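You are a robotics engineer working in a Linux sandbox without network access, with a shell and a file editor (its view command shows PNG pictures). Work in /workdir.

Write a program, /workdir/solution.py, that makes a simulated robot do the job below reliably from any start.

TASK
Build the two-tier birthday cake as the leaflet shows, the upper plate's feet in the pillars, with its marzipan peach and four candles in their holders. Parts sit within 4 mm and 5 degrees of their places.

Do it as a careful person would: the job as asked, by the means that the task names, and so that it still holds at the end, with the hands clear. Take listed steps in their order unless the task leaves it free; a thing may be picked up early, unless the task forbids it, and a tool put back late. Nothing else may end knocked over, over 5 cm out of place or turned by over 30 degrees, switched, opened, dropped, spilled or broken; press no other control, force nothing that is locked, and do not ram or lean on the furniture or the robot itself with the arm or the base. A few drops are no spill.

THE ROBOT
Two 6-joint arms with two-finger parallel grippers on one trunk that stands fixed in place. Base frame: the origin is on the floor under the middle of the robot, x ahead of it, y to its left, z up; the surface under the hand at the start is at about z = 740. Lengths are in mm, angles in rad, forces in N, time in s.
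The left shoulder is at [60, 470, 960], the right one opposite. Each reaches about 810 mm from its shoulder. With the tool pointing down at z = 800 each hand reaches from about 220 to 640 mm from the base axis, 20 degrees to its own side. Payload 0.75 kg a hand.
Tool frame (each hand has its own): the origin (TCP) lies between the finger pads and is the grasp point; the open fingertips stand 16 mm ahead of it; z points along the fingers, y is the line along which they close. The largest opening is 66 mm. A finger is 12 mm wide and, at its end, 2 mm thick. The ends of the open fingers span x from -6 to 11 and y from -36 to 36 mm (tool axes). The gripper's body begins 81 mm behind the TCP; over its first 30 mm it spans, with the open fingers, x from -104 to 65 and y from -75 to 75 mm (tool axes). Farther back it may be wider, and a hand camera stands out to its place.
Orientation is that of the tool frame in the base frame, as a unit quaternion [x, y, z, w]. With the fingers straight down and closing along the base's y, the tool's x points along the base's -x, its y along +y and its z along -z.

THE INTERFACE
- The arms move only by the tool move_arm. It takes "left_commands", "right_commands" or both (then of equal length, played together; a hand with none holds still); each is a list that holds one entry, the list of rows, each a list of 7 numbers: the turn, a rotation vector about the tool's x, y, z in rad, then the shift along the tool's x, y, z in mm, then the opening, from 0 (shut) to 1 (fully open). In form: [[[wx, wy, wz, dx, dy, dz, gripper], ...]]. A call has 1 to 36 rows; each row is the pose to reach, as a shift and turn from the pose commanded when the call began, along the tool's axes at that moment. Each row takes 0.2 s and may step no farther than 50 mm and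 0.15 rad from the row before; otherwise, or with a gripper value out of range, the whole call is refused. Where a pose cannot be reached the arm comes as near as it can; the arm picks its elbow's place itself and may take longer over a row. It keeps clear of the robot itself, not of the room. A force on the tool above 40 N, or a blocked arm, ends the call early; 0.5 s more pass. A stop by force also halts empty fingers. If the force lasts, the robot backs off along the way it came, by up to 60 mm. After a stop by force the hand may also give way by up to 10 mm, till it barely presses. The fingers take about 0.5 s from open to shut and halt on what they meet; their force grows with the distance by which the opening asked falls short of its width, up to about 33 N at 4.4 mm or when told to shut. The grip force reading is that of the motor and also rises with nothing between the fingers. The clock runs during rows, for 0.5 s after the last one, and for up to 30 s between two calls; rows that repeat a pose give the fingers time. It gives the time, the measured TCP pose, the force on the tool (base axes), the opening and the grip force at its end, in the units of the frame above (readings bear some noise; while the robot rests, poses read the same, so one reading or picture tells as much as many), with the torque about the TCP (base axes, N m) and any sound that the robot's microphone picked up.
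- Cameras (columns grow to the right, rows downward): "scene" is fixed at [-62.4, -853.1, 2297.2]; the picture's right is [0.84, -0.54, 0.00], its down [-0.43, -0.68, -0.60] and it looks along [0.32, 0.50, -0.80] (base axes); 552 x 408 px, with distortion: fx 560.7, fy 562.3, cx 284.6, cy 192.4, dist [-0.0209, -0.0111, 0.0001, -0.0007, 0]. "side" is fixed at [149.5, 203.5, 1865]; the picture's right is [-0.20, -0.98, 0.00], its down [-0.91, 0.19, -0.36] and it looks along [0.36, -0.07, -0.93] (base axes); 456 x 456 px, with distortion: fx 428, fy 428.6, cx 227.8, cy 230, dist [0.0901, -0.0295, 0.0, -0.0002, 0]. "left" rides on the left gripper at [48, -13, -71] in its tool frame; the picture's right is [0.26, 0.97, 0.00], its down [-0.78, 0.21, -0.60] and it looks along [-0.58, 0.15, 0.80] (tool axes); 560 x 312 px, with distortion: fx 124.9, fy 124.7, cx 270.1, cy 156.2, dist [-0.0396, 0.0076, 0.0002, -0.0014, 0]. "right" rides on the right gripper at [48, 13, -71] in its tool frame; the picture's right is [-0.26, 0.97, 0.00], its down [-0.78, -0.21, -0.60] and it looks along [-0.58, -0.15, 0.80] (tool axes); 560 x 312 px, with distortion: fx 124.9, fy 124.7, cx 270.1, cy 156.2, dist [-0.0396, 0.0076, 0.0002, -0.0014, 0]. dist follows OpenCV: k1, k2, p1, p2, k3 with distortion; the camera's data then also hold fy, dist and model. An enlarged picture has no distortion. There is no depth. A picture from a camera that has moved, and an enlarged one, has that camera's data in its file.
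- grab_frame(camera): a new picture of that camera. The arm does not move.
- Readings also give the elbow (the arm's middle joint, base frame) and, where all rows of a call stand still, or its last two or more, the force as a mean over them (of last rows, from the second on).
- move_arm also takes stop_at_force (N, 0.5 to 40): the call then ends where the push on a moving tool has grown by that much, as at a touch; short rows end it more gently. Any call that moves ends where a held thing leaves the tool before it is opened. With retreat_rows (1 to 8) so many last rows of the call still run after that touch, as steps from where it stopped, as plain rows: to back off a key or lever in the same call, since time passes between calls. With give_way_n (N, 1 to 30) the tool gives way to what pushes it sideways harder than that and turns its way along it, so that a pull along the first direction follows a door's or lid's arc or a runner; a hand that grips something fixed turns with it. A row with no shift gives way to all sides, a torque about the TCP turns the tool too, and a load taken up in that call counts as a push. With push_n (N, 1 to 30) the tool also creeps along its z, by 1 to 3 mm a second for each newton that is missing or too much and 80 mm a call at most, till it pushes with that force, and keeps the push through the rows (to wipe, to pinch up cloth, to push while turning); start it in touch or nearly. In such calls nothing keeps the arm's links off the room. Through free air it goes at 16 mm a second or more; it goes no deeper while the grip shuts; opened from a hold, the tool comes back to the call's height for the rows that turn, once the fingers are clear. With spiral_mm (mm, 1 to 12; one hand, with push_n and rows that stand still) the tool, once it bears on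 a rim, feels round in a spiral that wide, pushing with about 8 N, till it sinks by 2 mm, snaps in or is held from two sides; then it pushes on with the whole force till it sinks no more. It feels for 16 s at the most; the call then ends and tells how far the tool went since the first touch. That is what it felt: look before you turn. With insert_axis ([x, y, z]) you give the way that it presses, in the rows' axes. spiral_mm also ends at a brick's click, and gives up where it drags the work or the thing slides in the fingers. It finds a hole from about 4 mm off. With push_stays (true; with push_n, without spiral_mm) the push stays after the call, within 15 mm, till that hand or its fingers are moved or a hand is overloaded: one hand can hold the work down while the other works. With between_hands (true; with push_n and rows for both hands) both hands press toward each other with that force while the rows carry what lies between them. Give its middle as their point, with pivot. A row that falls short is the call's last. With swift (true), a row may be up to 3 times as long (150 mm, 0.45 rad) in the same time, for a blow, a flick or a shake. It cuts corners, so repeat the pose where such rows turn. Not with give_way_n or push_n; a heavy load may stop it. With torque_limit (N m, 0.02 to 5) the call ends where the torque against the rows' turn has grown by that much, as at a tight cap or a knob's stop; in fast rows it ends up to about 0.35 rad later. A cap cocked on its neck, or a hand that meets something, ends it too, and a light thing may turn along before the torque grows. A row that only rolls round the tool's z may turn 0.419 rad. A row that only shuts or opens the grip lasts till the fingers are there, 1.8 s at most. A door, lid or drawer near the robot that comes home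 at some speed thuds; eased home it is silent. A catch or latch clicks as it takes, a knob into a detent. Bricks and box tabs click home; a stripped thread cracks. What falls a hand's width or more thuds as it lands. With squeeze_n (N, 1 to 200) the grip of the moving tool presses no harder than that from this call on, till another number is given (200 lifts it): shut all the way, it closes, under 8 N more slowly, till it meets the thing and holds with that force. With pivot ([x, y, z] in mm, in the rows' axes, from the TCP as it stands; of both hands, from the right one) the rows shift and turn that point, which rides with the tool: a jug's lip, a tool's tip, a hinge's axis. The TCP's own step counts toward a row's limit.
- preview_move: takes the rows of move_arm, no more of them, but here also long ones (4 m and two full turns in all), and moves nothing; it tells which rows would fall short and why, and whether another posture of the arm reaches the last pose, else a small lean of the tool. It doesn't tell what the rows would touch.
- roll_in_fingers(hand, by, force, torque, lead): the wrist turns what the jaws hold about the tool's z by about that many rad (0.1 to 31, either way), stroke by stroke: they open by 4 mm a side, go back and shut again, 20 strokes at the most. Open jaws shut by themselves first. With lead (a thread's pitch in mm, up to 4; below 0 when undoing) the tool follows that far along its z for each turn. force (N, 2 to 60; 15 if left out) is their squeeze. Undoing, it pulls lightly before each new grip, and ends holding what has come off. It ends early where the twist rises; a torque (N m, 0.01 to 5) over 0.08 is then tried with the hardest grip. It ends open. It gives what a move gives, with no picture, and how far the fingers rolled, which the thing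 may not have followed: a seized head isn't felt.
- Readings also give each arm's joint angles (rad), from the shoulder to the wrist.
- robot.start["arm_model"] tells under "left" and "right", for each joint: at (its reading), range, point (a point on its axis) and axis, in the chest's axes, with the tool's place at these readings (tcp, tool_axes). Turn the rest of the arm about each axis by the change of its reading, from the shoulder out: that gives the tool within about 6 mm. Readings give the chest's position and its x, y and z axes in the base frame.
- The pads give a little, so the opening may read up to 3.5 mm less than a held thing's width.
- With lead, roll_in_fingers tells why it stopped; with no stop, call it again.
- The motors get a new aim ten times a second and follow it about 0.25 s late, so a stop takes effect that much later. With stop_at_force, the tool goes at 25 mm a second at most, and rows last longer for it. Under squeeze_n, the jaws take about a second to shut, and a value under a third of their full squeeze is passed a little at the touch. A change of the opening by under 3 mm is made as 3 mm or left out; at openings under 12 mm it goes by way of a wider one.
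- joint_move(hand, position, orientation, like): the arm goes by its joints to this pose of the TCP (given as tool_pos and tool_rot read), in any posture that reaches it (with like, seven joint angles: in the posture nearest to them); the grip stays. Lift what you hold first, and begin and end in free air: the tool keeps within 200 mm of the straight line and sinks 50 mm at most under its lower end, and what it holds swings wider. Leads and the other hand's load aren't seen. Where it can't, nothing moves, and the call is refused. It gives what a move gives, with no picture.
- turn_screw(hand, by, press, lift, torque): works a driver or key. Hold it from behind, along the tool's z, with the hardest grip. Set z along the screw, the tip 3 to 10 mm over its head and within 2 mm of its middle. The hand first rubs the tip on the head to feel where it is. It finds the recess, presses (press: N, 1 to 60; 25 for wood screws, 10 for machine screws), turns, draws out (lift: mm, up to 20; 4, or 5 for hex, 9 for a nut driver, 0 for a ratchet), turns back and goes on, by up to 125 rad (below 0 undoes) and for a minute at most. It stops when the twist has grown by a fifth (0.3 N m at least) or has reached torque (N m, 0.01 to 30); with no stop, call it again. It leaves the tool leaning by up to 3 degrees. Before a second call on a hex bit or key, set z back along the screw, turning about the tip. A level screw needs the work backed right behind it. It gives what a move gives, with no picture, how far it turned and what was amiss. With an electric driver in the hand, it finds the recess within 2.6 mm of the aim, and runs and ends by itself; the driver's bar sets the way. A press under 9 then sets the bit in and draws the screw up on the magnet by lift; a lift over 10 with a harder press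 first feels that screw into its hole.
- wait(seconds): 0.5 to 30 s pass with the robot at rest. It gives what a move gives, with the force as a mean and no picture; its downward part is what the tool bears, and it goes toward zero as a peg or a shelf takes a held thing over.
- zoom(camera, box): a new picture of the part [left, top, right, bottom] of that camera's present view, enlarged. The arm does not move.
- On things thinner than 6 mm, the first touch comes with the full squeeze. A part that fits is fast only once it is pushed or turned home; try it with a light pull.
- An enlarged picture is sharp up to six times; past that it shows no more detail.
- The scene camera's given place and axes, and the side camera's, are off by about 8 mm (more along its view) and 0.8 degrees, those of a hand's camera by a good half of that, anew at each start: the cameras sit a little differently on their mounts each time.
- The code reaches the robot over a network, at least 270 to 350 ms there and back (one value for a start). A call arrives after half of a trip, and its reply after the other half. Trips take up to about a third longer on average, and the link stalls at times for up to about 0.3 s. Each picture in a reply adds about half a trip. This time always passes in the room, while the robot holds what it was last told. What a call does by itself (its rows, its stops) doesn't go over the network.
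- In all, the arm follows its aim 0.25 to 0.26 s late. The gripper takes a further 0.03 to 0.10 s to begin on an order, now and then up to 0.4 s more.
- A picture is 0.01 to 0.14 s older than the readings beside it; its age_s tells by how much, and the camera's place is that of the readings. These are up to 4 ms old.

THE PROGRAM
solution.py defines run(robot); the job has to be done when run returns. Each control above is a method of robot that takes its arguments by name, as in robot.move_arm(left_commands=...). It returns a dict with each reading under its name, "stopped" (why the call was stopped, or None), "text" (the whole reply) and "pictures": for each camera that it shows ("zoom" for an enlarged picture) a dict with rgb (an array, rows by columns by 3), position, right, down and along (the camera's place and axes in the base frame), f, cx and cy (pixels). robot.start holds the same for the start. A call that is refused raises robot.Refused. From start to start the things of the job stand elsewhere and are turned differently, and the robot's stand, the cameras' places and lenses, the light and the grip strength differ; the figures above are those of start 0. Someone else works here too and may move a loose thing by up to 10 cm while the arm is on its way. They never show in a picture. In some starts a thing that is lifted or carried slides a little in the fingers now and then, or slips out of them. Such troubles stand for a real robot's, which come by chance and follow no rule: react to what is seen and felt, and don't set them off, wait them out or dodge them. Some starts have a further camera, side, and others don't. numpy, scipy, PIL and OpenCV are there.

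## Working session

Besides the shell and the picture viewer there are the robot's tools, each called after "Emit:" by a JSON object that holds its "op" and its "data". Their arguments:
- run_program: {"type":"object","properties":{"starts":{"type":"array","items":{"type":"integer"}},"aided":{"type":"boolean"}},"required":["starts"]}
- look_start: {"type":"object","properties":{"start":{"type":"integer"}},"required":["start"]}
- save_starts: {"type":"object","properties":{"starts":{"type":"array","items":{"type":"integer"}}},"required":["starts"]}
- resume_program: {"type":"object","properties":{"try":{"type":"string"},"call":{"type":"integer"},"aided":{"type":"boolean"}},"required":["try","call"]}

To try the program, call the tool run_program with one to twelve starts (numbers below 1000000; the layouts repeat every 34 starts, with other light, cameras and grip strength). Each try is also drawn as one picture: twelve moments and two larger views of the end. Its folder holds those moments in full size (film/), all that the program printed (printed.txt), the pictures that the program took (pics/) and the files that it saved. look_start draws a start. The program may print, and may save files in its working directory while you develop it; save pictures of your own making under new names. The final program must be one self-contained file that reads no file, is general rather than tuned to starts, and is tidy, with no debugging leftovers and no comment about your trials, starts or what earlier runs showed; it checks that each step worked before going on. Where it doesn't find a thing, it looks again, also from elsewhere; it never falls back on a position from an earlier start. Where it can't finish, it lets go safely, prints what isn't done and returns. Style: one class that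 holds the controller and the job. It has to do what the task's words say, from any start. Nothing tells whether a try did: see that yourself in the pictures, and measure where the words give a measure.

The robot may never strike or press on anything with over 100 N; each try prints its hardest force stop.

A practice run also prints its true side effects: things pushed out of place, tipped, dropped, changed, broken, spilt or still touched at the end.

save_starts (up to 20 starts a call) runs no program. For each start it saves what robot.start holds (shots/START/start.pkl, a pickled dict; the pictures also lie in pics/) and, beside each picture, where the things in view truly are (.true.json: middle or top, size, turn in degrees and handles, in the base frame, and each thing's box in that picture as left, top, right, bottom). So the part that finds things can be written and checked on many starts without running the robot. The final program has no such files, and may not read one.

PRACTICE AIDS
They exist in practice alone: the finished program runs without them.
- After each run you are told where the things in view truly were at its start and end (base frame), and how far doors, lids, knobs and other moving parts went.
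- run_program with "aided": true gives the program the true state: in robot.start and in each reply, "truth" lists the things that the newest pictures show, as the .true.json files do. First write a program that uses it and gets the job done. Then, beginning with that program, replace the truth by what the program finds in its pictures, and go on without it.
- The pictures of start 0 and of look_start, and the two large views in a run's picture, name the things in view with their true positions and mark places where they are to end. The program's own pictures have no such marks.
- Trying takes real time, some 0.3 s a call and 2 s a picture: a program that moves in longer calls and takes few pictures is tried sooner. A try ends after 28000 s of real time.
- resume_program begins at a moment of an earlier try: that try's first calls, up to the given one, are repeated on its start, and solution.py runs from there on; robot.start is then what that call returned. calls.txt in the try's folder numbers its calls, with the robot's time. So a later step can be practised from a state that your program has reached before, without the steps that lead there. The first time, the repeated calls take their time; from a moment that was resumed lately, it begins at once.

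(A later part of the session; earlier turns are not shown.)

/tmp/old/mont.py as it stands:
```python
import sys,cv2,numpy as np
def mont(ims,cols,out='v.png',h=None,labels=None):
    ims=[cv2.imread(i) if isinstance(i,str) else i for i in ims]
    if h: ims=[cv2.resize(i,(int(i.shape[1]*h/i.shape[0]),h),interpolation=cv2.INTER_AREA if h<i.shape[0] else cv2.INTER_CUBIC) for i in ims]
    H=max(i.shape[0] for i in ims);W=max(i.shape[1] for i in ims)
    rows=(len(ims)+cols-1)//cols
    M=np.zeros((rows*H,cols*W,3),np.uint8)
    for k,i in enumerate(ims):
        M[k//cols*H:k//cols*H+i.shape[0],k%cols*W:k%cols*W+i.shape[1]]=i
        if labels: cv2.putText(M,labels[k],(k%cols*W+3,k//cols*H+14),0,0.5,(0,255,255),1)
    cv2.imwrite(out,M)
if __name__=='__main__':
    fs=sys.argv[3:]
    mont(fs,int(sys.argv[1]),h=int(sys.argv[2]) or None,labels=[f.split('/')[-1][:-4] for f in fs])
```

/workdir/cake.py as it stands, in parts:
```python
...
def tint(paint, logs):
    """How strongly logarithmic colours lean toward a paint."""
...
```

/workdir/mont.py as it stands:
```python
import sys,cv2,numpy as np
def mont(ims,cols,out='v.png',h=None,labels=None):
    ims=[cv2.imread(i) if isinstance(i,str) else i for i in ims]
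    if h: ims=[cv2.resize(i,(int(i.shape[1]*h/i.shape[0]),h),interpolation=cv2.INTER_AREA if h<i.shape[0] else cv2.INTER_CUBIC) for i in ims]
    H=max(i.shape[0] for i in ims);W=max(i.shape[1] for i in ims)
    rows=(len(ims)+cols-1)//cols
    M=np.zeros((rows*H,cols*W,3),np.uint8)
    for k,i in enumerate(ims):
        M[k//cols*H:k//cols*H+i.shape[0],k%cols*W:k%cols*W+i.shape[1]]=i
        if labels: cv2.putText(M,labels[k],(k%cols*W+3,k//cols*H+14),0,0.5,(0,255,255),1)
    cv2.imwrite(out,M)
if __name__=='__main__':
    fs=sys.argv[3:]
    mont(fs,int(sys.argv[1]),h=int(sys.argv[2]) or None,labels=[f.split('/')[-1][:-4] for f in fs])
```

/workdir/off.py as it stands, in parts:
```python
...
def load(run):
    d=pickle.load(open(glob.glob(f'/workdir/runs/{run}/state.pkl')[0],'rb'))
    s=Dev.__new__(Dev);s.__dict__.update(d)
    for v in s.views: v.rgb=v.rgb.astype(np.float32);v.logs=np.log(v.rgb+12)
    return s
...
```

View /workdir/v.png

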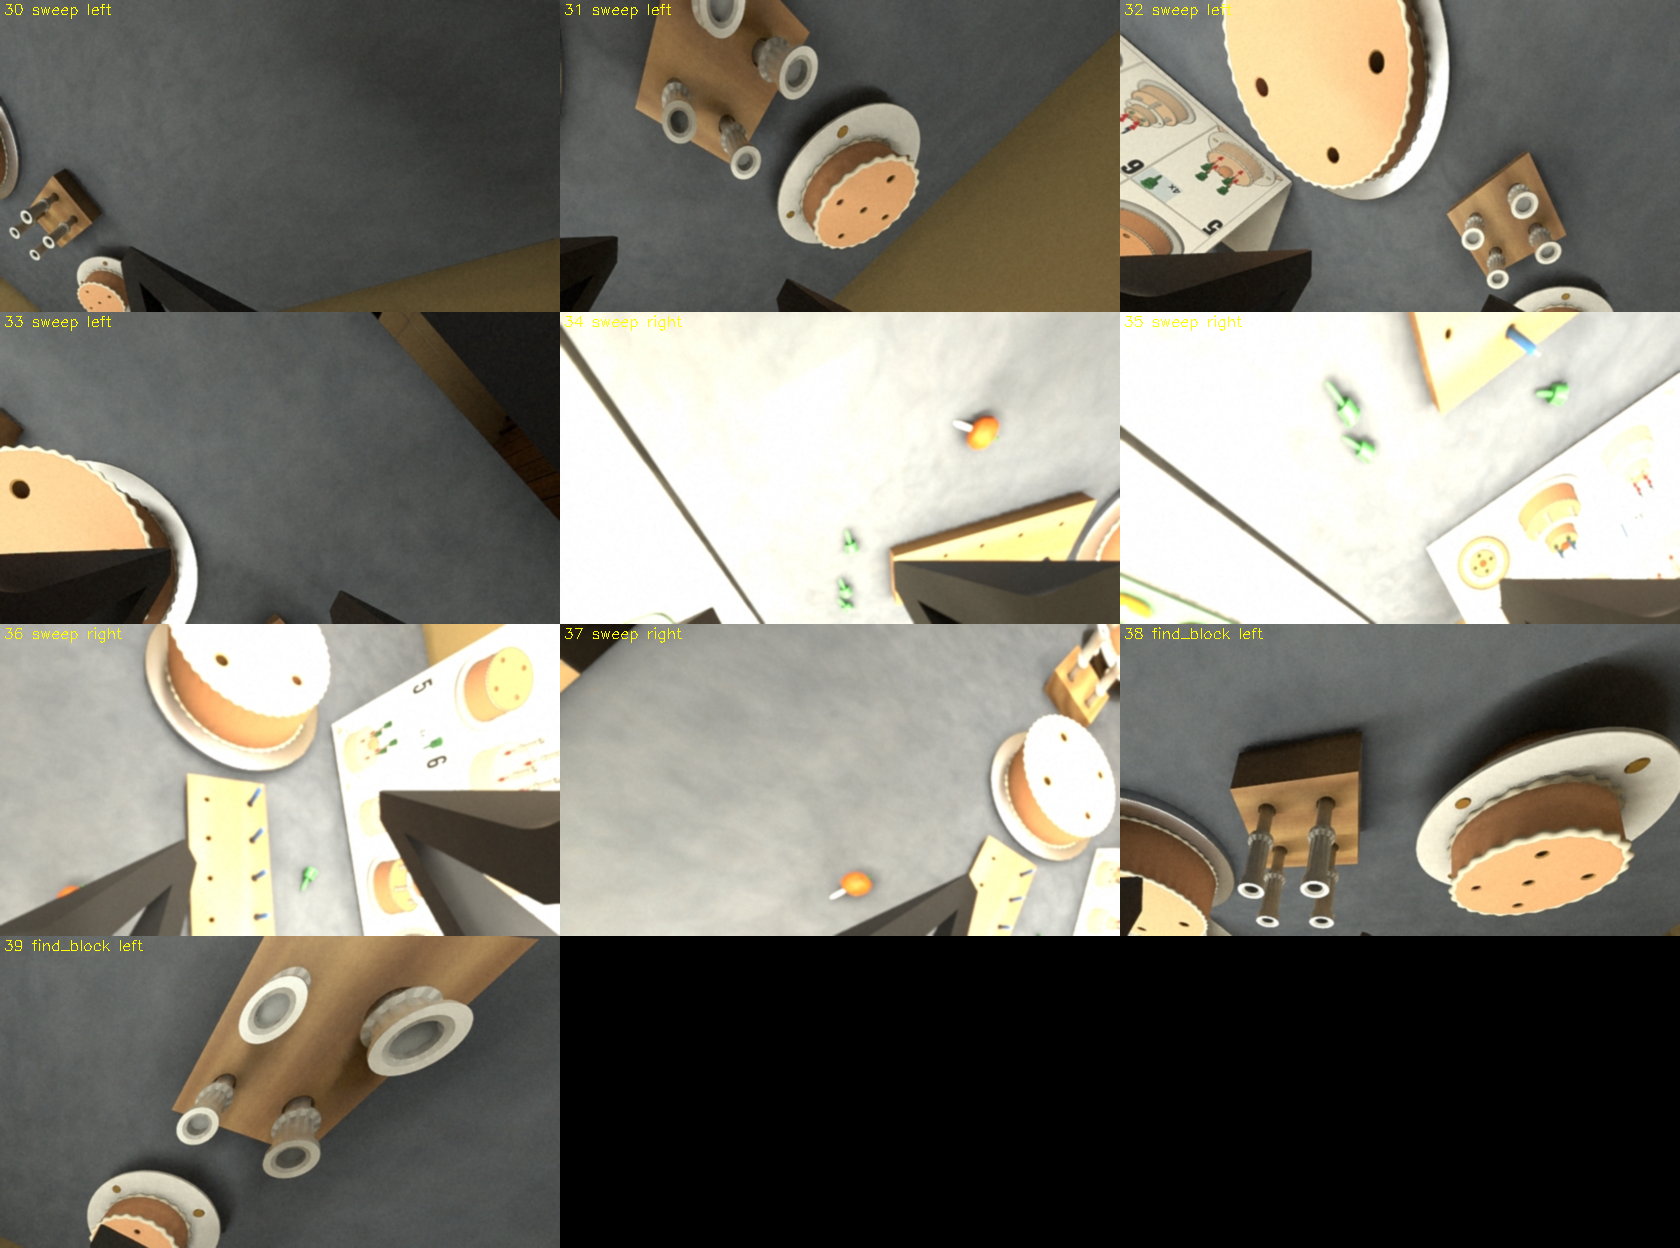

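```bash
cd /workdir; cat src/60_parts.py
```

```text
    # ------------------------------------------------------------ planning

    def seat(self, kind, index):
        """The pose in which a part rests in one of its seats."""
        model = PARTS[kind]
        return pose(np.eye(3), outward(self.places[model.cake], model.seats[index]))

    def free_seats(self, kind):
        """The empty seats for a kind of part, those first that the others would be in the way of."""
        free = set(range(len(PARTS[kind].seats))) - {part.seat for part in self.of_kind(kind)}
        shoulder = self.nearest_arm(self.places["large cake"][:3, 3]).shoulder
        return sorted(free, key=lambda index: -norm(self.seat(kind, index)[:3, 3] - shoulder))

    def holds_for(self, kind, index):
        """All ways for an arm to hold a part, each rated by how well it serves at the seat."""
        model = PARTS[kind]
        frame, ways = shifted(self.seat(kind, index), model.drop * UP), []
        for arm, grip in itertools.product(self.arms.values(), model.grips):
            way = grasps(*grip)
            scores = rate(arm, frame @ way.tools, way.width, model.spare, self.solids("table"))[0]
            way.arm, way.at_seat = arm, scores.max(axis=1)
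            ways.append(way)
        return ways

    def best_take(self, part, frame, ways, enough):
        """The best way to take a part that lies like that. Its worth is over 2 if it also serves at the seat."""
        best = Record(worth=-np.inf, part=part)
        floor = floor_at(part.kind, frame) - 2.8
        for way in ways:
            scores, postures = rate(way.arm, frame @ way.tools, way.width, SPARE, self.solids("table", part), floor)
            use = np.where(way.at_seat >= enough, 2.5 + way.at_seat + way.liking, way.for_table)
            worth = np.where(scores >= 0, scores + use[:, None], -np.inf)
            choice = np.unravel_index(worth.argmax(), worth.shape)
            if worth[choice] > best.worth:
                best = Record(worth=worth[choice], part=part, arm=way.arm, width=way.width, bite=way.bite,
                              tool=way.tools[choice], postures=postures[choice])
        return best

    def best_put(self, arm, frame):
        """How well the arm can bring its load to a pose, turned about its axis at will, and in which postures."""
        tools = frame @ pose(turn(2, HEADINGS), np.zeros(3)) @ np.linalg.inv(arm.load.pose)
        scores, postures = rate(arm, tools, arm.load.width, PARTS[arm.load.kind].spare, self.solids("table"))
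        return scores.max(), postures[scores.argmax()]

    def pushes(self, arm, part):
        """Yields straight pushes to different places, those first that have most room and end most in the open."""
        count, draw, girth = 12000, self.random.uniform, PARTS[part.kind].girth
        solids, beads, middle = self.solids("table", part), beads_of(body_of(part)), middle_of(part)
        axes = attitude(bearing(middle - arm.shoulder) + draw(-2, 2, count), draw(0.5, 1.5, count), draw(0, 6.3, count))
        tools = pose(axes, middle - axes @ [PAD_MIDDLE, 0, FINGERTIP])
        handy = rate(arm, tools, 0, 0, solids, lift=0)[0] >= 0
        ways, lengths = ring(1.0, count), draw(18, 65, (count, 1))
        room = distance_to(solids, beads[:, :3] + np.linspace(0, lengths * ways, 7)[:, :, None]) - beads[:, 3]
        free = np.all(room > room[0].clip(max=0) - 1 - 4 * (beads[:, 3] < girth), axis=(0, 2))
        if not (handy.any() and free.any()):
            return
        tools, chosen = self.random.choice(tools[handy], count), self.random.choice(np.flatnonzero(free), count)
        ways, lengths = ways[chosen], lengths[chosen]
        overhang = np.sum(-tools[:, :3, 2] * ways, axis=1, keepdims=True).clip(0)
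        tools = shifted(tools, girth * draw(-0.4, 0.3 + overhang) * UP)
        starts = shifted(tools, -(girth + draw(3, 22, lengths.shape)) * ways)
        ends = shifted(tools, (lengths - girth) * ways)
        stages = (starts, self.solids("table")), ((starts + ends) / 2, solids), (ends, solids)
        scores, postures = zip(*(rate(arm, stage, 0, 0, near, TABLE - 1, 0) for stage, near in stages))
        openness = distance_to(solids, middle + lengths * ways + 10 * UP).clip(0, 35)
        worth = np.min(scores, axis=0) + openness / 20 + 0.4 * np.abs(np.sum(tools[:, :3, 1] * ways, axis=1))
        worth[(np.min(scores, axis=0) < 0) | (np.ptp(postures, axis=0).max(axis=(1, 2)) > 0.9)] = -np.inf
        while worth.max() > -np.inf:
            best = worth.argmax()
            yield Record(worth=worth[best], arm=arm, behind=postures[0][best, BEHIND], start=starts[best],
                         end=ends[best], shift=lengths[best] * ways[best])
            worth[norm(lengths * ways - lengths[best] * ways[best]) < 12] = -np.inf

    # ------------------------------------------------------------ handling parts

    def fill(self, kind):
        """Seats all parts of a kind. One that can't be taken as its seat needs it is first laid down another way."""
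        relays, block = 0, kind + " block"
        if block in BLOCKS and not self.carrier() and any(part.slot is not None for part in self.of_kind(kind)):
            self.find_block(block, next(self.close_views(self.places[block][:3, 3], 150)))
        while self.still_to_seat(kind):
            index = self.free_seats(kind)[0]
            ways = self.holds_for(kind, index)
            enough = max(way.at_seat.max(initial=0) for way in ways) * 0.75 ** (relays + 1)
            arm = self.carrier() or self.fetch(kind, ways, enough)
            score, postures = self.best_put(arm, shifted(self.seat(kind, index), PARTS[kind].drop * UP))
            relays = 0 if score >= 0.6 * enough else relays + 1
            if relays > 5:
                raise RuntimeError(f"no hand can bring a {kind} to its seat")
            if relays:
                self.lay_down(arm, ways, enough)
            else:
                self.insert(arm, index, postures)

    def still_to_seat(self, kind):
        """Whether a seat is empty, once all parts that may have moved have been seen to."""
        if not self.carrier():
            self.study_loose_parts()
            if self.leaning():
                self.straighten(self.leaning()[0])
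            if self.missing(kind):
                self.take_stock()
            if self.missing(kind):
                self.inspect(PARTS[kind].cake)
        return bool(self.free_seats(kind))

    def fetch(self, kind, ways, enough):
        """Picks up a loose part of a kind: one on the cake, else the handiest. Returns the arm that holds it."""
        def urgency(take):
            return take.worth + 9 * (norm(inward(self.places["large cake"], middle_of(take.part))[:2]) < 95)

        for _ in range(5):
            take = max((self.best_take(part, part.pose, ways, enough) for part in self.of_kind(kind)
                        if part.pose is not None and part.seat is None), key=urgency, default=None)
            if take is None:
                raise RuntimeError(f"a {kind} is missing")
            if take.worth > -np.inf and take.part.misses < 2:
                self.pick(take)
                self.withdraw(take.arm)
                return take.arm
            self.shove(take.part, ways)
        raise RuntimeError(f"no {kind} is within reach")

    def shove(self, part, ways):
        """Pushes a part that can't be taken where it lies to where it can, with the shut fingertips."""
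        def gain(push):
            return push.worth + max(self.best_take(part, shifted(part.pose, push.shift), ways, np.inf).worth, -2)

        part.misses = 0
        pushes = [push for arm in self.arms.values() for push in itertools.islice(self.pushes(arm, part), 12)]
        if not pushes:
            raise RuntimeError(f"no hand can get at the {part.kind}")
        push = max(pushes, key=gain)
        arm = push.arm
        self.park(self.other(arm))
        self.grip(arm, 0, GENTLE)
        self.travel(arm, push.behind)
        arm.way_out, part.sure = self.tool(arm), False
        self.glide(arm, push.start, within=1.2)
        self.glide(arm, push.end, stride=6)
        part.pose, arm.way_out = shifted(part.pose, push.shift), backed(push.end, STANDOFF)
        self.withdraw(arm)
        self.grip(arm, WIDEST)
        self.study(part)

    def pick(self, take):
        """Takes hold of a part, after a last look at it."""
        arm, part, model = take.arm, take.part, PARTS[take.part.kind]
        self.park(self.other(arm))
        self.grip(arm, take.width + SPARE)
        self.travel(arm, take.postures[BEHIND])
        part.sure = False
        view = self.look(arm.name, middle_of(part), 20 + np.ptp(model.ends) / 5)
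        frame, shares = self.match(part, [view], part.pose, 3.0, 0.0)
        if shares[0] < 0.24 or norm((frame - part.pose)[:3, 3]) > (7 if shares[0] > 0.45 else 4):
            raise RuntimeError(f"the {part.kind} does not lie as it did")
        part.pose, goal, arm.way_out = frame, frame @ take.tool, self.tool(arm)
        part.misses += 1
        too_low = floor_at(part.kind, frame) - outward(goal, finger_points(arm.opening))[:, 2].min()
        self.glide(arm, shifted(goal, max(too_low, 0) * UP), within=0.9)
        self.relax(arm)
        self.grip(arm, 0, model.force)
        if not -4 < self.gap(arm) - take.width < 3:
            raise RuntimeError(f"the {arm.name} hand missed the {part.kind}")
        tool = self.tool(arm)
        arm.load = Record(kind=part.kind, part=part, width=take.width, bite=take.bite, tries=0,
                          pose=shifted(np.linalg.inv(take.tool), inward(tool, goal[:3, 3]) * [1, 0, 1]))
        part.pose, part.seat, part.slot, part.misses = None, None, None, 0
        arm.way_out = shifted(tool, LIFT * UP)

    def withdraw(self, arm):
        """Leaves a narrow place by the way that was noted on coming there."""
        goal, arm.way_out = arm.way_out, None
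        self.glide(arm, goal)

    def release(self, arm, *spares):
        """Lets go of a part, opening by so much in turn, and draws the fingers back from it."""
        load, tool = arm.load, self.tool(arm)
        load.part.pose, load.part.sure, arm.load = tool @ load.pose, False, None
        for spare in spares:
            self.grip(arm, load.width + spare)
        arm.way_out = backed(tool, STANDOFF)
        self.withdraw(arm)

    def lay_down(self, arm, ways=(), enough=0.0):
        """Lays the load on a free spot of the table, if possible so that it can be taken from there to its seat."""
        load, model = arm.load, PARTS[arm.load.kind]
        tilt = np.clip(model.rest[0], *(np.arccos(-load.pose[2, 2]) + np.array([-0.65, 0.65])))
        height = TABLE + max(model.rest[1], load.bite, *(2 + (model.middle - np.array(model.ends)) * np.cos(tilt))) + 1
        spots = np.c_[self.random.uniform([250, -350], [600, 450], (400, 2)), np.full(400, height)]
        room = distance_to(self.solids("table"), spots)
        spots = spots[np.argsort(np.abs(spots[:, 1]) / 10 - room.clip(0, 60 + np.ptp(model.ends) / 2))[:40]]
        options = []
        for spot, heading in zip(spots, 2.4 * np.arange(len(spots))):
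            axes = turn(2, heading) @ turn(1, tilt)
            frame = pose(axes, spot - model.middle * axes[:, 2])
            score, postures = self.best_put(arm, frame)
            if score >= 0:
                options.append((score / 2 + max(self.best_take(load.part, frame, ways, enough).worth, 0), postures))
            if sum(worth > 4 for worth, _ in options) >= 2:
                break
        if not options:
            raise RuntimeError(f"there is no place to lay the {load.kind} down")
        postures = max(options, key=lambda option: option[0])[1]
        self.park(self.other(arm))
        self.travel(arm, postures[ABOVE])
        arm.way_out = self.tool(arm)
        self.glide(arm, tool_pose(arm, postures[THERE]), within=1.5)
        self.glide(arm, shifted(self.tool(arm), -4 * UP), learn=False)
        self.relax(arm)
        self.release(arm, 3, 20)

    def watch(self, arm, postures, point, size, slopes):
        """Brings the other hand's camera to where it sees the arm at work at a point, from the side."""
        own = self.camera_pose(arm.name, postures[THERE])[:3, 3]
        others = self.neighbour(self.other(arm))
        others += [solid for q in postures for solid in arm_solids(arm, q, self.gap(arm))]

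        def sameness(q, lines, lengths):
            return lengths / 200 + 1.5 * np.cos(bearing(lines) - bearing(point - own)) ** 2

        self.grip(self.other(arm), WIDEST)
        self.vantage(self.other(arm), point, size, (100 + size, 400 + size), slopes, sameness, others)

    def both_views(self, point, margin, trims=(0.0, 0.0)):
        """A view from each hand, its camera's place corrected by its trim."""
        views = [self.look(name, point, margin) for name in self.arms]
        for view, trim in zip(views, trims):
            view.pose = shifted(view.pose, trim)
        return views

    def sight_seat(self, kind, index):
        """Sees with both cameras where a seat is. Returns the trims with which they agree on it."""
        name, place = PARTS[kind].cake, PARTS[kind].seats[index]
        cake, shape = self.places[name], self.cake_outline(name)
        shape = np.repeat(shape, np.where(norm((shape[:, :3] - place)[:, :2]) < 10, 2, 1), axis=0)
        seat, views = outward(cake, place), self.both_views(cake[:3, 3], HOLES[name].size)
        frames, shares = zip(*(fit_outline(shape, [view], cake, [3, 3, 2, 0, 0, 0.015]) for view in views))
        axes, shares = np.array([sight_axes(view, seat) for view in views]), np.ravel(shares)
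        misses, weights = np.einsum("vij,vj->vi", axes, outward(np.array(frames), place) - seat), np.array([1.0, 0.3])
        for least in (0.25, shares.max()):
            axes[shares < least] = 0
            terms = (axes * weights[:, None] * [1, 1, 0]).reshape(4, 3)
            slide = np.linalg.solve(terms.T @ terms + 0.02 * np.eye(3), terms.T @ (misses * weights).ravel())
            trims = np.einsum("vij,vi->vj", axes, axes @ slide - misses)
            if norm(trims).max() < 3:
                break
        if shares.max() < 0.25 + 0.02 * norm(slide):
            raise RuntimeError(f"the {name} is not where it was")
        self.move_cake(name, shifted(cake, slide))
        return trims

    def sight_load(self, arm, trims, play):
        """Sees a held part with both cameras. Returns its pose, that in the hand, and how plain each view shows it."""
        load, model = arm.load, PARTS[arm.load.kind]
        self.relax(arm)
        point = outward(self.tool(arm) @ load.pose, (np.mean(model.ends) - 3) * UP)
        views = self.both_views(point, np.ptp(model.ends) / 2 + 12, trims)
        tool = tool_pose(arm, next(view.joints for view in views if view.camera == arm.name))
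        covers = placed(tool, [ball(12.5, 8.0)]) if model.slender else []
        frame, shares = self.match(load.part, views, tool @ load.pose, play, 0.05 * play, covers)
        if load.kind == "candle" and load.pose[0, 2] > 0:  # the fingers hide its foot, but keep it in their plane
            axes = swing(frame[:3, 2], tool[:3, :3] @ (frame[:3, 2] @ tool[:3, :3] * [1, 0, 1])) @ frame[:3, :3]
            frame = pose(axes, outward(frame, 52 * UP) - 52 * axes[:, 2])
        return frame, np.linalg.inv(tool) @ frame, shares

    def over_seat(self, arm, index, height):
        """The tool pose that holds the load upright at a height over a seat."""
        frame, place = self.tool(arm) @ arm.load.pose, self.seat(arm.load.kind, index)[:3, 3]
        return pose(swing(frame[:3, 2], UP) @ frame[:3, :3], place + height * UP) @ np.linalg.inv(arm.load.pose)

    def line_up(self, arm, index, trims):
        """Brings the tip of the load close over the mouth of a seat."""
        load, model = arm.load, PARTS[arm.load.kind]
        for _ in range(3):
            self.glide(arm, self.over_seat(arm, index, model.depth + 15))
            believed = load.pose
            _, held, shares = self.sight_load(arm, trims, 2.0 + 2.0 * load.tries)
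            if shares.min() < 0.12 or shares.mean() < 0.22:
                raise RuntimeError(f"the {load.kind} can't be made out in the hand")
            load.pose = held
            if angle_between(held[:3, 2], believed[:3, 2]) > 0.45:
                load.tries = TRIES
                raise RuntimeError(f"the {load.kind} sits askew in the hand")
            if norm(outward(held - believed, model.ends[0] * UP)) < 2:
                break
        for height in (11, 7, 3.5):
            self.glide(arm, self.over_seat(arm, index, model.depth + height))

    def insert(self, arm, index, postures):
        """Puts the load into a seat, guided by both cameras."""
        load, part, model = arm.load, arm.load.part, PARTS[arm.load.kind]
        load.tries += 1
        if distance_to(self.solids(), outward(self.seat(load.kind, index), (model.middle + 8) * UP)) < 5:
            raise RuntimeError(f"something lies in the {load.kind}'s seat")
        self.park(self.other(arm))
        self.travel(arm, postures[ABOVE])
        arm.way_out = self.tool(arm)
        self.glide(arm, self.over_seat(arm, index, max(model.depth + 15, 60 - model.middle)))
        self.relax(arm)
        self.watch(arm, postures, self.seat(load.kind, index)[:3, 3] + 20 * UP, HOLES[model.cake].size, (0.45, 0.8))
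        trims = self.sight_seat(load.kind, index)
        seat = self.seat(load.kind, index)[:3, 3]
        self.line_up(arm, index, trims)
        for height in np.unique(np.maximum(model.depth - np.array([3, 6, 10, 18, 26]), model.drop))[::-1]:
            self.glide(arm, self.over_seat(arm, index, height), learn=False)
            if (self.tool(arm) @ load.pose)[2, 3] > seat[2] + height + 5.5:
                break
        point = (model.ends[0] + 18 if model.slender else model.middle) * UP
        seen, felt = (outward(frame, point) - seat - point
                      for frame in (self.sight_load(arm, trims, 2.5)[0], self.tool(arm) @ load.pose))
        if (felt if model.slender else seen)[2] > model.depth - 3.5 or norm(seen[:2]) > 1.5 + load.tries:
            raise RuntimeError(f"the {load.kind} does not go into its seat")
        self.release(arm, model.spare)
        self.confirm(part, index, self.both_views(seat + model.middle * UP, np.ptp(model.ends) / 2 + 8, trims))
        if part.seat != index:
            raise RuntimeError(f"the {part.kind} is not home in its seat")

    def leaning(self):
        """The candles that are in their holders, but not upright."""
        return [part for part in self.of_kind("candle")
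                if part.seat is not None and norm(inward(self.seat("candle", part.seat), middle_of(part))[:2]) > 2.5]

    def straighten(self, part):
        """Stands a leaning candle upright without drawing it out."""
        model, index = PARTS[part.kind], part.seat
        foot = self.seat(part.kind, index)[:3, 3]
        part.pose = pose(upright(unit(middle_of(part) - foot)), foot)
        take = self.best_take(part, part.pose, self.holds_for(part.kind, index), -np.inf)
        if take.worth == -np.inf:
            raise RuntimeError(f"no hand can get at the leaning {part.kind}")
        self.pick(take)
        self.glide(take.arm, self.over_seat(take.arm, index, 0.5), within=0.9)
        self.relax(take.arm)
        self.release(take.arm, model.spare)
        self.inspect(model.cake)
```

```bash
cd /workdir; cat src/70_plate.py; cat src/40_motion.py
```

```text
    # ------------------------------------------------------------ the upper tier

    def on_pillars(self):
        """The pose of the small cake when its feet are in the pillars."""
        tops = [outward(part.pose, PARTS["pillar"].ends[1] * UP) for part in self.of_kind("pillar")]
        return pose(self.places["large cake"][:3, :3], np.mean(tops, axis=0) + (TIER - 1) * UP)

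    def stacked(self):
        if self.free_seats("pillar"):
            return False
        miss = difference(self.on_pillars(), self.places["small cake"])
        return norm(miss[:2]) < 4 and abs(miss[2]) < 2.5 and abs(wrap(miss[5], np.pi / 2)) < 0.07

    def on_riser(self):
        return self.places["small cake"][2, 3] < HOLES["small cake"].top + 20

    def stack(self):
        """Sets the plate on the pillars. Its rim can't be pinched without harm to the cake, so one finger goes under
        it, between two feet, and the other rests lightly on the cake."""
        if self.carrier():
            self.lower_plate(self.carrier())
        elif self.on_riser():
            self.inspect("large cake")
        for _ in range(5):
            self.inspect("small cake")
            if self.stacked() or self.free_seats("pillar"):
                break
            arm = self.nearest_arm(self.places["small cake"][:3, 3])
            way = self.plate_way(arm)
            if way.twist:
                self.turn_plate(arm, way)
            else:
                self.lift_plate(arm, way)
                self.lower_plate(arm)
        if not self.stacked():
            raise RuntimeError("the plate does not rest in the pillars")

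    def plate_way(self, arm):
        """The best side from which to take the plate, and the twist that first gets its feet out of the way."""
        cake, goal = self.places["small cake"], self.on_pillars()
        solids = self.solids("table", "small cake", "riser", *self.of_kind("pillar"))

        def worth(sides, hand, stages):
            q = posture(arm, sides[:, None] @ np.array([under_plate(hand, *stage) for stage in stages]), -1)
            easy = ease(arm, q).min(axis=1)
            room = clearance(arm, np.nan_to_num(q).reshape(-1, 6), solids, WIDEST).reshape(len(q), -1).min(axis=1)
            return np.where((easy > 0) & (room > -6), np.minimum(room / 15, 1) + np.minimum(easy, 0.3), -np.inf)

        sides, ways = pose(turn(2, np.radians(np.arange(-150, 150, 2.0))), cake[:3, 3]), []
        stages = [OVER_RIM, AT_RIM, (54, -7, 8, WIDEST), (31, -7, 8, WIDEST), (31, 160, 0, CLASP)]
        for hand in (1, -1):
            rated = {way: worth(shifted(sides, -26 * way * sides[:, :3, 1]), hand, stages) for way in (-1, 0, 1)}
            for k, side in enumerate(sides):
                askew = wrap(bearing(side[:3, 0]) - bearing(cake[:3, 0]) + 0.05 * hand, np.pi / 2)
                twist = askew if abs(askew) > 0.34 else 0.0
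                at_start = min(rated[0][k], rated[np.sign(twist)][k]) - (0.9 if twist else 4 * askew ** 2)
                at_start -= self.reach_under(side) / 10
                if at_start > -np.inf and (self.on_riser() or not twist):
                    ends = goal @ pose(turn(2, askew - twist - 0.05 * hand + np.arange(4) * np.pi / 2), np.zeros(3))
                    at_ends = worth(ends, hand, [(40, 0, 0, CLASP), (90, 0, 0, CLASP), (15, 75, 0, CLASP)])
                    ways += [Record(hand=hand, side=side, twist=twist, end=end, worth=at_start + at_end)
                             for end, at_end in zip(ends, at_ends) if at_end > -np.inf]
        if not ways:
            raise RuntimeError("there is no room to take the plate")
        return max(ways, key=lambda way: way.worth)

    def come_to_plate(self, arm, side, hand):
        """Brings the open hand to the plate's rim, after a last look at it."""
        self.grip(arm, WIDEST, GENTLE)
        self.travel(arm, posture(arm, side @ under_plate(hand, *OVER_RIM), -1))
        self.check_plate(arm)
        arm.way_out = side @ under_plate(hand, *AT_RIM)
        self.glide(arm, arm.way_out, within=1.2)

    def turn_plate(self, arm, way):
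        """Turns the plate on its riser by pushing a foot aside with the lower finger."""
        aside = -np.sign(way.twist) * way.side[:3, 1]
        first, last = (shifted(way.side, aside * by) for by in (60 * np.sin(np.pi / 4 - abs(way.twist)) - 23, 26))
        self.come_to_plate(arm, first, way.hand)
        for side, reach in ((first, 37), (last, 37), (shifted(last, -10 * aside), 37)):
            self.glide(arm, side @ under_plate(way.hand, reach, -7, 9, WIDEST))
        arm.way_out = side @ under_plate(way.hand, *AT_RIM)
        self.withdraw(arm)

    def clasp_plate(self, arm, side, hand, reach):
        """Slides the lower finger under the plate and shuts the hand till the upper one bears on the cake."""
        self.glide(arm, side @ under_plate(hand, reach + 1, -7, 8, arm.opening), within=1.2)
        for height, opening in ((-5, 56), (-3, 50)):
            self.glide(arm, side @ under_plate(hand, reach, height, 6.5, arm.opening), learn=False)
            self.relax(arm)
            self.grip(arm, opening, GENTLE)
        self.grip(arm, CLASP, GENTLE)

    def sight_plate(self, camera, guess, spread):
        """The pose of the small cake as its plate shows it."""
        view = self.look(camera, outward(guess, -TIER * UP), 85)
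        frame, shares = fit_outline(OUTLINES["plate"], [view], guess, spread, -TIER)
        if shares[0] < 0.15:
            raise RuntimeError("the plate is not where it should be")
        return frame

    def check_plate(self, arm):
        """Makes sure that the small cake stands about where it should. Returns the pose in which the hand sees it."""
        cake = self.places["small cake"]
        seen = self.sight_plate(arm.name, cake, [4, 4, 0.2, 0, 0, 0.02])
        if norm((seen - cake)[:2, 3]) > 4:
            raise RuntimeError("the plate is not where it should be")
        return seen

    def reach_under(self, side):
        """How near to the plate's middle the lower finger can come from that side."""
        return max(14, 31 - inward(side, self.places["riser"][:3, 3])[0] if self.on_riser() else 0)

    def draw_plate(self, arm, side, hand):
        """Draws the plate part way off the riser, which keeps the finger from its middle."""
        reach = self.reach_under(side)
        shift = (14 - reach) * side[:3, 0]
        self.clasp_plate(arm, side, hand, reach)
        self.places["small cake"], arm.way_out = shifted(self.places["small cake"], shift), shifted(arm.way_out, shift)
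        for farther in np.linspace(0, reach - 8, 4)[1:]:
            self.glide(arm, side @ under_plate(hand, reach + farther, 2, 7, CLASP), learn=False)
        self.relax(arm)
        self.grip(arm, 62, GENTLE)
        self.places["small cake"] = self.check_plate(arm)

    def lift_plate(self, arm, way):
        """Lifts the plate higher than the pillars."""
        self.come_to_plate(arm, way.side, way.hand)
        if self.reach_under(way.side) > 18:
            self.draw_plate(arm, way.side, way.hand)
        cake, hand = self.places["small cake"], way.hand
        side = pose(way.side[:3, :3], cake[:3, 3])
        reach = self.reach_under(side)
        self.clasp_plate(arm, side, hand, reach)
        held = np.linalg.inv(side @ under_plate(hand, reach + 2, 1.5, 0, CLASP)) @ cake
        stages = (-2, 5), (8, 3), (12, 1), (20, 0), (way.end[2, 3] + 75 - cake[2, 3], 0)
        trail = [side @ under_plate(hand, reach, height, slope, CLASP) for height, slope in stages]
        arm.load, arm.way_out = Record(kind="small cake", pose=held, width=CLASP, tries=0, trail=trail,
                                       bias=arm.bias.copy(), end=way.end @ np.linalg.inv(side) @ cake), None
        for tool in trail[1:]:
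            self.glide(arm, tool, stride=50)

    def return_plate(self, arm):
        """Takes the plate back the way it came."""
        self.park(self.other(arm))
        for tool in reversed(arm.load.trail):
            self.glide(arm, tool, stride=50, learn=False)
        self.leave_plate(arm)

    def leave_plate(self, arm):
        """Lets go of the plate without springing up under it, and draws the fingers back."""
        tool, arm.bias, arm.load = self.tool(arm), arm.load.bias, None
        arm.way_out = backed(tool, 75)
        self.relax(arm)
        self.grip(arm, 62, GENTLE)
        self.glide(arm, tool, within=1.5)
        self.withdraw(arm)

    def lower_plate(self, arm):
        """Brings the feet down into the pillars, guided by the other hand's camera, and takes the fingers away."""
        load, watcher, top = arm.load, self.other(arm).name, self.places["large cake"][:3, 3]

        def over_pillars(height):
            return shifted(turned_like(self.on_pillars(), load.end, np.pi / 2), height * UP) @ np.linalg.inv(load.pose)

        load.tries += 1
        tool = self.tool(arm)
        tools = [backed(over_pillars(height), back) for back in (0, 75) for height in (0, 35)]
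        tools += [nudged(tool, part * difference(over_pillars(74), tool)) for part in (0.5, 0.75, 1)]
        self.watch(arm, posture(arm, np.array(tools), -1), top + 78 * UP, 75, (0.6, 0.9))
        plate = hulls(Record(kind=load.kind, pose=tool @ load.pose))
        self.track("large cake", [blanked(self.look(watcher, top + 25 * UP, 80), plate)])
        self.glide(arm, over_pillars(74), stride=60)
        arm.way_out = self.tool(arm)
        self.glide(arm, over_pillars(35), stride=25)
        for height, play in ((17, 4.0), (12, 2.0)):
            self.relax(arm)
            tool = self.tool(arm)
            frame = self.sight_plate(watcher, tool @ load.pose, play * np.repeat([1, 0.02], 3))
            load.pose = np.linalg.inv(tool) @ frame
            self.glide(arm, over_pillars(height), within=0.7)
        for height in (7, 3, -1.5):
            self.glide(arm, over_pillars(height), learn=False)
        self.places["small cake"] = over_pillars(0) @ load.pose
        self.leave_plate(arm)
class CakeBuilder:
    """Controls the robot and builds the cake. A step that goes wrong raises RuntimeError and is tried anew."""

    def __init__(self, robot):
        self.robot = robot
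        self.reading = robot.start
        self.random = np.random.default_rng(0)
        self.lenses = {name: as_view(name, picture, stated_pose(picture))
                       for name, picture in robot.start["pictures"].items()}
        self.arms = {name: self.new_arm(name, side) for name, side in (("left", -1), ("right", 1))}
        self.places = {name: pose(np.eye(3), TABLE * UP) for name in ("table", "stand", "unknown")}
        self.parts = [Record(kind=kind, pose=None, sure=False, seat=None, misses=0,
                             slot=index if kind + " block" in BLOCKS else None)
                      for kind in PARTS for index in range(len(PARTS[kind].seats))]

    def new_arm(self, name, side):
        """What is known of an arm at first. Its camera may sit farther forward along its line of sight than usual,
        and the camera's stated places differ from the readings by a small level shift."""
        model = self.robot.start["arm_model"][name]
        lowest, highest = np.array(model["range"])[JOINTS].T
        tool, camera = self.read_pose(name), self.lenses[name].pose
        miss = camera[:3, 3] - outward(tool, CAMERA * [1, side, 1])
        shift = np.clip(miss - camera[:3, 2] * miss[2] / camera[2, 2], -2, 2)
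        return Record(name=name, side=side, lowest=lowest, highest=highest,
                      shoulder=np.add(model["point"][1], np.round(self.reading["chest position"])),
                      mount=np.linalg.inv(tool) @ shifted(camera, -shift), camera_shift=shift,
                      errors=np.zeros(len(ARM_SPREAD)), bias=np.zeros(6), friction=FRICTION.copy(),
                      command=np.array(model["at"])[JOINTS], opening=WIDEST, load=None, way_out=None)

    # ------------------------------------------------------------ readings

    def read_pose(self, name):
        return pose(Rotation.from_quat(self.reading[name + "_tool_rot"]).as_matrix(), self.reading[name + "_tool_pos"])

    def joints(self, arm, picture=None):
        """Motor angles: the coarse joint readings, refined by the read pose of the tool or by that of a picture."""
        q = np.array(self.reading[arm.name + "_joint angles"])[JOINTS]
        read, weight = self.read_pose(arm.name), np.r_[[4.0] * 3, [900.0] * 3]
        if picture is not None:
            read, weight = shifted(stated_pose(picture), -arm.camera_shift) @ np.linalg.inv(arm.mount), 8 * weight
        frames = links(arm, q + np.vstack([np.zeros(6), 1e-4 * np.eye(6)]))[2]
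        slope = np.array([difference(frame, frames[0]) * weight / 1e-4 for frame in frames[1:]]).T
        miss = difference(read, frames[0]) * weight
        return q + np.linalg.solve(slope.T @ slope + np.eye(6) / 0.0006 ** 2, slope.T @ miss)

    def tool(self, arm):
        return tool_pose(arm, self.joints(arm))

    def gap(self, arm):
        return self.reading[arm.name + "_finger_gap"]

    def other(self, arm):
        return self.arms["left" if arm.name == "right" else "right"]

    def nearest_arm(self, point):
        return min(self.arms.values(), key=lambda arm: norm(point - arm.shoulder))

    def carrier(self):
        """The arm that holds something, if any."""
        return next((arm for arm in self.arms.values() if arm.load), None)

    def solids(self, *without):
        """All that stands about, but for the named things and the given parts."""
        things = [(name, frame) for name, frame in self.places.items() if name not in without]
        things += [(part.kind, part.pose) for part in self.parts
                   if part.pose is not None and not any(part is left for left in without)]
        return [solid for name, frame in things for solid in placed(frame, SOLIDS[name])]

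    def neighbour(self, arm):
        """The other arm as an obstacle."""
        other = self.other(arm)
        return arm_solids(other, self.joints(other), self.gap(other))

    # ------------------------------------------------------------ motion

    def lead(self, arm, q, way):
        """The command that brings the joints to q against their friction and weight."""
        return q + droop(arm, q) + arm.bias + way * arm.friction

    def send(self, arm, command, splits=3):
        """Commands motor angles. A move that is refused is tried in halves."""
        frame = links(arm, command)[2]
        try:
            self.reading = self.robot.joint_move(hand=arm.name, position=frame[:3, 3].tolist(),
                                                 orientation=Rotation.from_matrix(frame[:3, :3]).as_quat().tolist(),
                                                 like=np.insert(command, 2, 0.0).tolist())
        except self.robot.Refused as refusal:
            if not splits:
                raise RuntimeError(f"the {arm.name} arm would not move: {refusal}") from refusal
            for goal in ((arm.command + command) / 2, command):
                self.send(arm, goal, splits - 1)
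        arm.command = command

    def step(self, arm, q, learn=True):
        """A short, exact move. Takes up the joints' slack first, and learns from where they come to rest."""
        start = self.joints(arm)
        way = np.clip((q - start) / SCATTER, -1, 1)
        taut = self.lead(arm, start, 0.7 * way)
        if np.max((taut - arm.command) * way) > 0.008:
            self.send(arm, taut)
        self.send(arm, self.lead(arm, q, way))
        if learn and not self.reading["stopped"]:
            miss = np.clip(q - self.joints(arm), -0.012, 0.012)
            arm.bias += 0.4 * miss
            arm.friction = np.clip(arm.friction + 0.1 * miss * way, 0.6 * FRICTION, 1.5 * FRICTION)

    def relax(self, arm):
        """Takes the strain off the joints, so that the arm stays where it is."""
        self.send(arm, self.lead(arm, self.joints(arm), 0.0))

    def glide(self, arm, goal, stride=15.0, within=np.inf, learn=True):
        """Moves the tool in a straight line, and again where it ends farther off than allowed."""
        start = self.tool(arm)
        change = difference(goal, start)
        count = max(int(max(norm(change[:3]) / stride, norm(change[3:]) / 0.15) + 0.8), 1)
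        path = posture(arm, np.array([nudged(start, change * (k + 1) / count) for k in range(count)]),
                       np.sign(arm.command[4]))
        if ease(arm, path).min() < -0.1 or np.abs(np.diff(np.vstack([self.joints(arm), path]), axis=0)).max() > 0.8:
            raise RuntimeError(f"the {arm.name} arm cannot follow the line")
        for q in path:
            self.step(arm, q, learn)
            self.check_move(arm)
        for _ in range(3):
            if norm((goal - self.tool(arm))[:3, 3] * [1, 1, 0.7]) > within and not self.reading["stopped"]:
                self.step(arm, path[-1], learn)

    def check_move(self, arm):
        if self.reading["stopped"] and "left the tool" not in self.reading["stopped"]:
            raise RuntimeError(self.reading["stopped"])
        if arm.load and not self.holds(arm):
            raise RuntimeError(f"the {arm.load.kind} slipped out of the {arm.name} hand")

    def holds(self, arm):
        return self.gap(arm) > max(arm.load.width - 9, 1.0)

    def travel(self, arm, goal):
        """Moves the arm to a posture, round whatever is in the way."""
        solids, gap = self.solids() + self.neighbour(arm), self.gap(arm)
        path = route(arm, self.joints(arm), goal, lambda q: clearance(arm, q, solids, gap, load=arm.load), self.random)
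        if path is None:
            raise RuntimeError(f"the {arm.name} arm has no free way")
        for start, end in zip(path, path[1:]):
            for q in np.linspace(start, end, int(norm((end - start) * LEVERS) / 300) + 2)[1:]:
                self.send(arm, self.lead(arm, q, np.clip((q - self.joints(arm)) / SCATTER, -1, 1)))
                self.check_move(arm)

    def park(self, arm):
        """Takes the arm out of the other one's way, unless it has to keep the small cake level."""
        q = posture(arm, pose(attitude(0.2 * arm.side, 1.1), [350, -400 * arm.side, 1040]))
        if np.abs(q - self.joints(arm)).max() > 0.1 and (not arm.load or arm.load.kind in PARTS):
            self.travel(arm, q)
            self.relax(arm)

    def grip(self, arm, opening, force=200):
        """Moves the fingers while the arm stands still."""
        if opening == arm.opening:
            return
        arm.opening = opening
        rows = [[0, 0, 0, 0, 0, 0, opening / WIDEST]] * 3
        self.reading = self.robot.move_arm(**{arm.name + "_commands": [rows]}, squeeze_n=force)
        if self.reading["stopped"]:
            self.send(arm, arm.command)

    # ------------------------------------------------------------ cameras

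    def camera_pose(self, camera, q=None, errors=None):
        if camera not in self.arms:
            return self.lenses[camera].pose
        arm = self.arms[camera]
        errors = arm.errors if errors is None else errors
        return tool_pose(arm, self.joints(arm) if q is None else q, errors) @ nudged(arm.mount, errors[13:])

    def look(self, camera, point, margin):
        """A new view, enlarged to a margin round the point as far as the camera sees it."""
        lens, frame = self.lenses[camera], self.camera_pose(camera)
        pixels = project(lens, point + margin * ring(1.0, 8)[:, :2] @ across(unit(point - frame[:3, 3])), frame)
        size = np.array(lens.rgb.shape[1::-1])
        pixels = pixels.clip(0, size)
        span = size * np.clip((np.ptp(pixels, axis=0) / size).max(), 1 / 6, 0.9)
        corner = np.clip((pixels.min(axis=0) + pixels.max(axis=0) - span) / 2, 0, size - span)
        picture = self.robot.zoom(camera=camera, box=np.r_[corner, corner + span].tolist())["pictures"]["zoom"]
        q = self.joints(self.arms[camera], picture) if camera in self.arms else None
        view = as_view(camera, picture, self.camera_pose(camera, q))
        view.joints = q
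        return view

    def vantage(self, arm, point, size, distances, slopes, cost=None, others=None):
        """Takes the hand's camera to a place from which a thing of that size is in plain view. The cost of a place
        may depend on the posture, the line of sight and its length; others stands in for the other arm."""
        count, draw = 12000, self.random.uniform
        lines = attitude(bearing(point - arm.shoulder) + draw(-2.2, 2.2, count), draw(*slopes, count))[..., 2]
        aims = unit(np.c_[draw(-0.55, 0.05, count), draw(-0.7, 0.7, count) - 0.15 * arm.side, np.ones(count)])
        lengths = draw(*distances, count)
        axes = upright(lines) @ turn(2, draw(-np.pi, np.pi, count)) @ np.swapaxes(upright(aims), 1, 2)
        eye, lens = arm.mount[:3, 3] + arm.errors[13:16], self.lenses[arm.name]
        q = posture(arm, pose(axes, point - lengths[:, None] * lines - axes @ eye), self.random.choice([-1, 1], count))
        beside = np.arccos((aims @ unit(finger_points(self.gap(arm)) - eye).T).max(axis=1))
        rims = eye + (aims * lengths[:, None])[:, None] + ring(size, 8)
        good = ((ease(arm, q) > 0.03) & (beside > np.maximum(size / lengths, 0.15))
                & in_picture(lens, project(lens, rims, arm.mount), 8).all(axis=1))
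        q, lines, lengths = q[good], lines[good], lengths[good]
        costs = norm((q - self.joints(arm)) * LEVERS) / 1000 + (cost(q, lines, lengths) if cost else 0)
        solids = self.solids() + (self.neighbour(arm) if others is None else others)
        beams = point - (lengths[:, None] * np.linspace(0.1, 0.8, 20))[..., None] * lines[:, None]
        apart = np.array([distance_from(solid, point) for solid in solids])
        passing = np.array([distance_from(solid, beams).min(axis=1) for solid in solids])[apart > 3]
        costs += 2 * (passing.min(axis=0) < 3) - 1.5 * (passing.T / apart[apart > 3].clip(0, 22)).min(axis=1).clip(0, 1)
        for batch in np.array_split(q[np.argsort(costs)], 12):
            free = batch[clearance(arm, batch, solids, self.gap(arm)) > AMPLE - 5]
            if len(free):
                self.travel(arm, free[0])
                self.relax(arm)
                return
        raise RuntimeError(f"the {arm.name} camera finds no place to look from")
```

```bash
cd /workdir; cat > t10.py <<'E'
from off import *
def declip(rgb,k=0.7):
    logs=np.log(rgb+12);r,g,b=np.moveaxis(logs,2,0)
    w=np.clip((rgb[...,0]-240)/10,0,1)
    logs[...,0]+=w*(g+k*(g-b)-r).clip(0)
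    return logs
s=load(sys.argv[1]);ims=[];lab=[]
for i in map(int,sys.argv[2:]):
    v=s.views[i];ims.append(v.rgb[:,:,::-1].astype(np.uint8).copy());lab.append(f'{i}')
    for L,n in((v.logs,'plain'),(declip(v.rgb),'declip')):
        ims.append((255*np.dstack([tint(GREEN,L).clip(0,1),0.6*tint(WARM,L).clip(0,1),tint(RED,L).clip(0,1)])).astype(np.uint8));lab.append(n)
mont(ims,3,h=260,labels=lab)
E
python3 t10.py 066_start149 34 36 37 32 20
```

```text
(no output)
```

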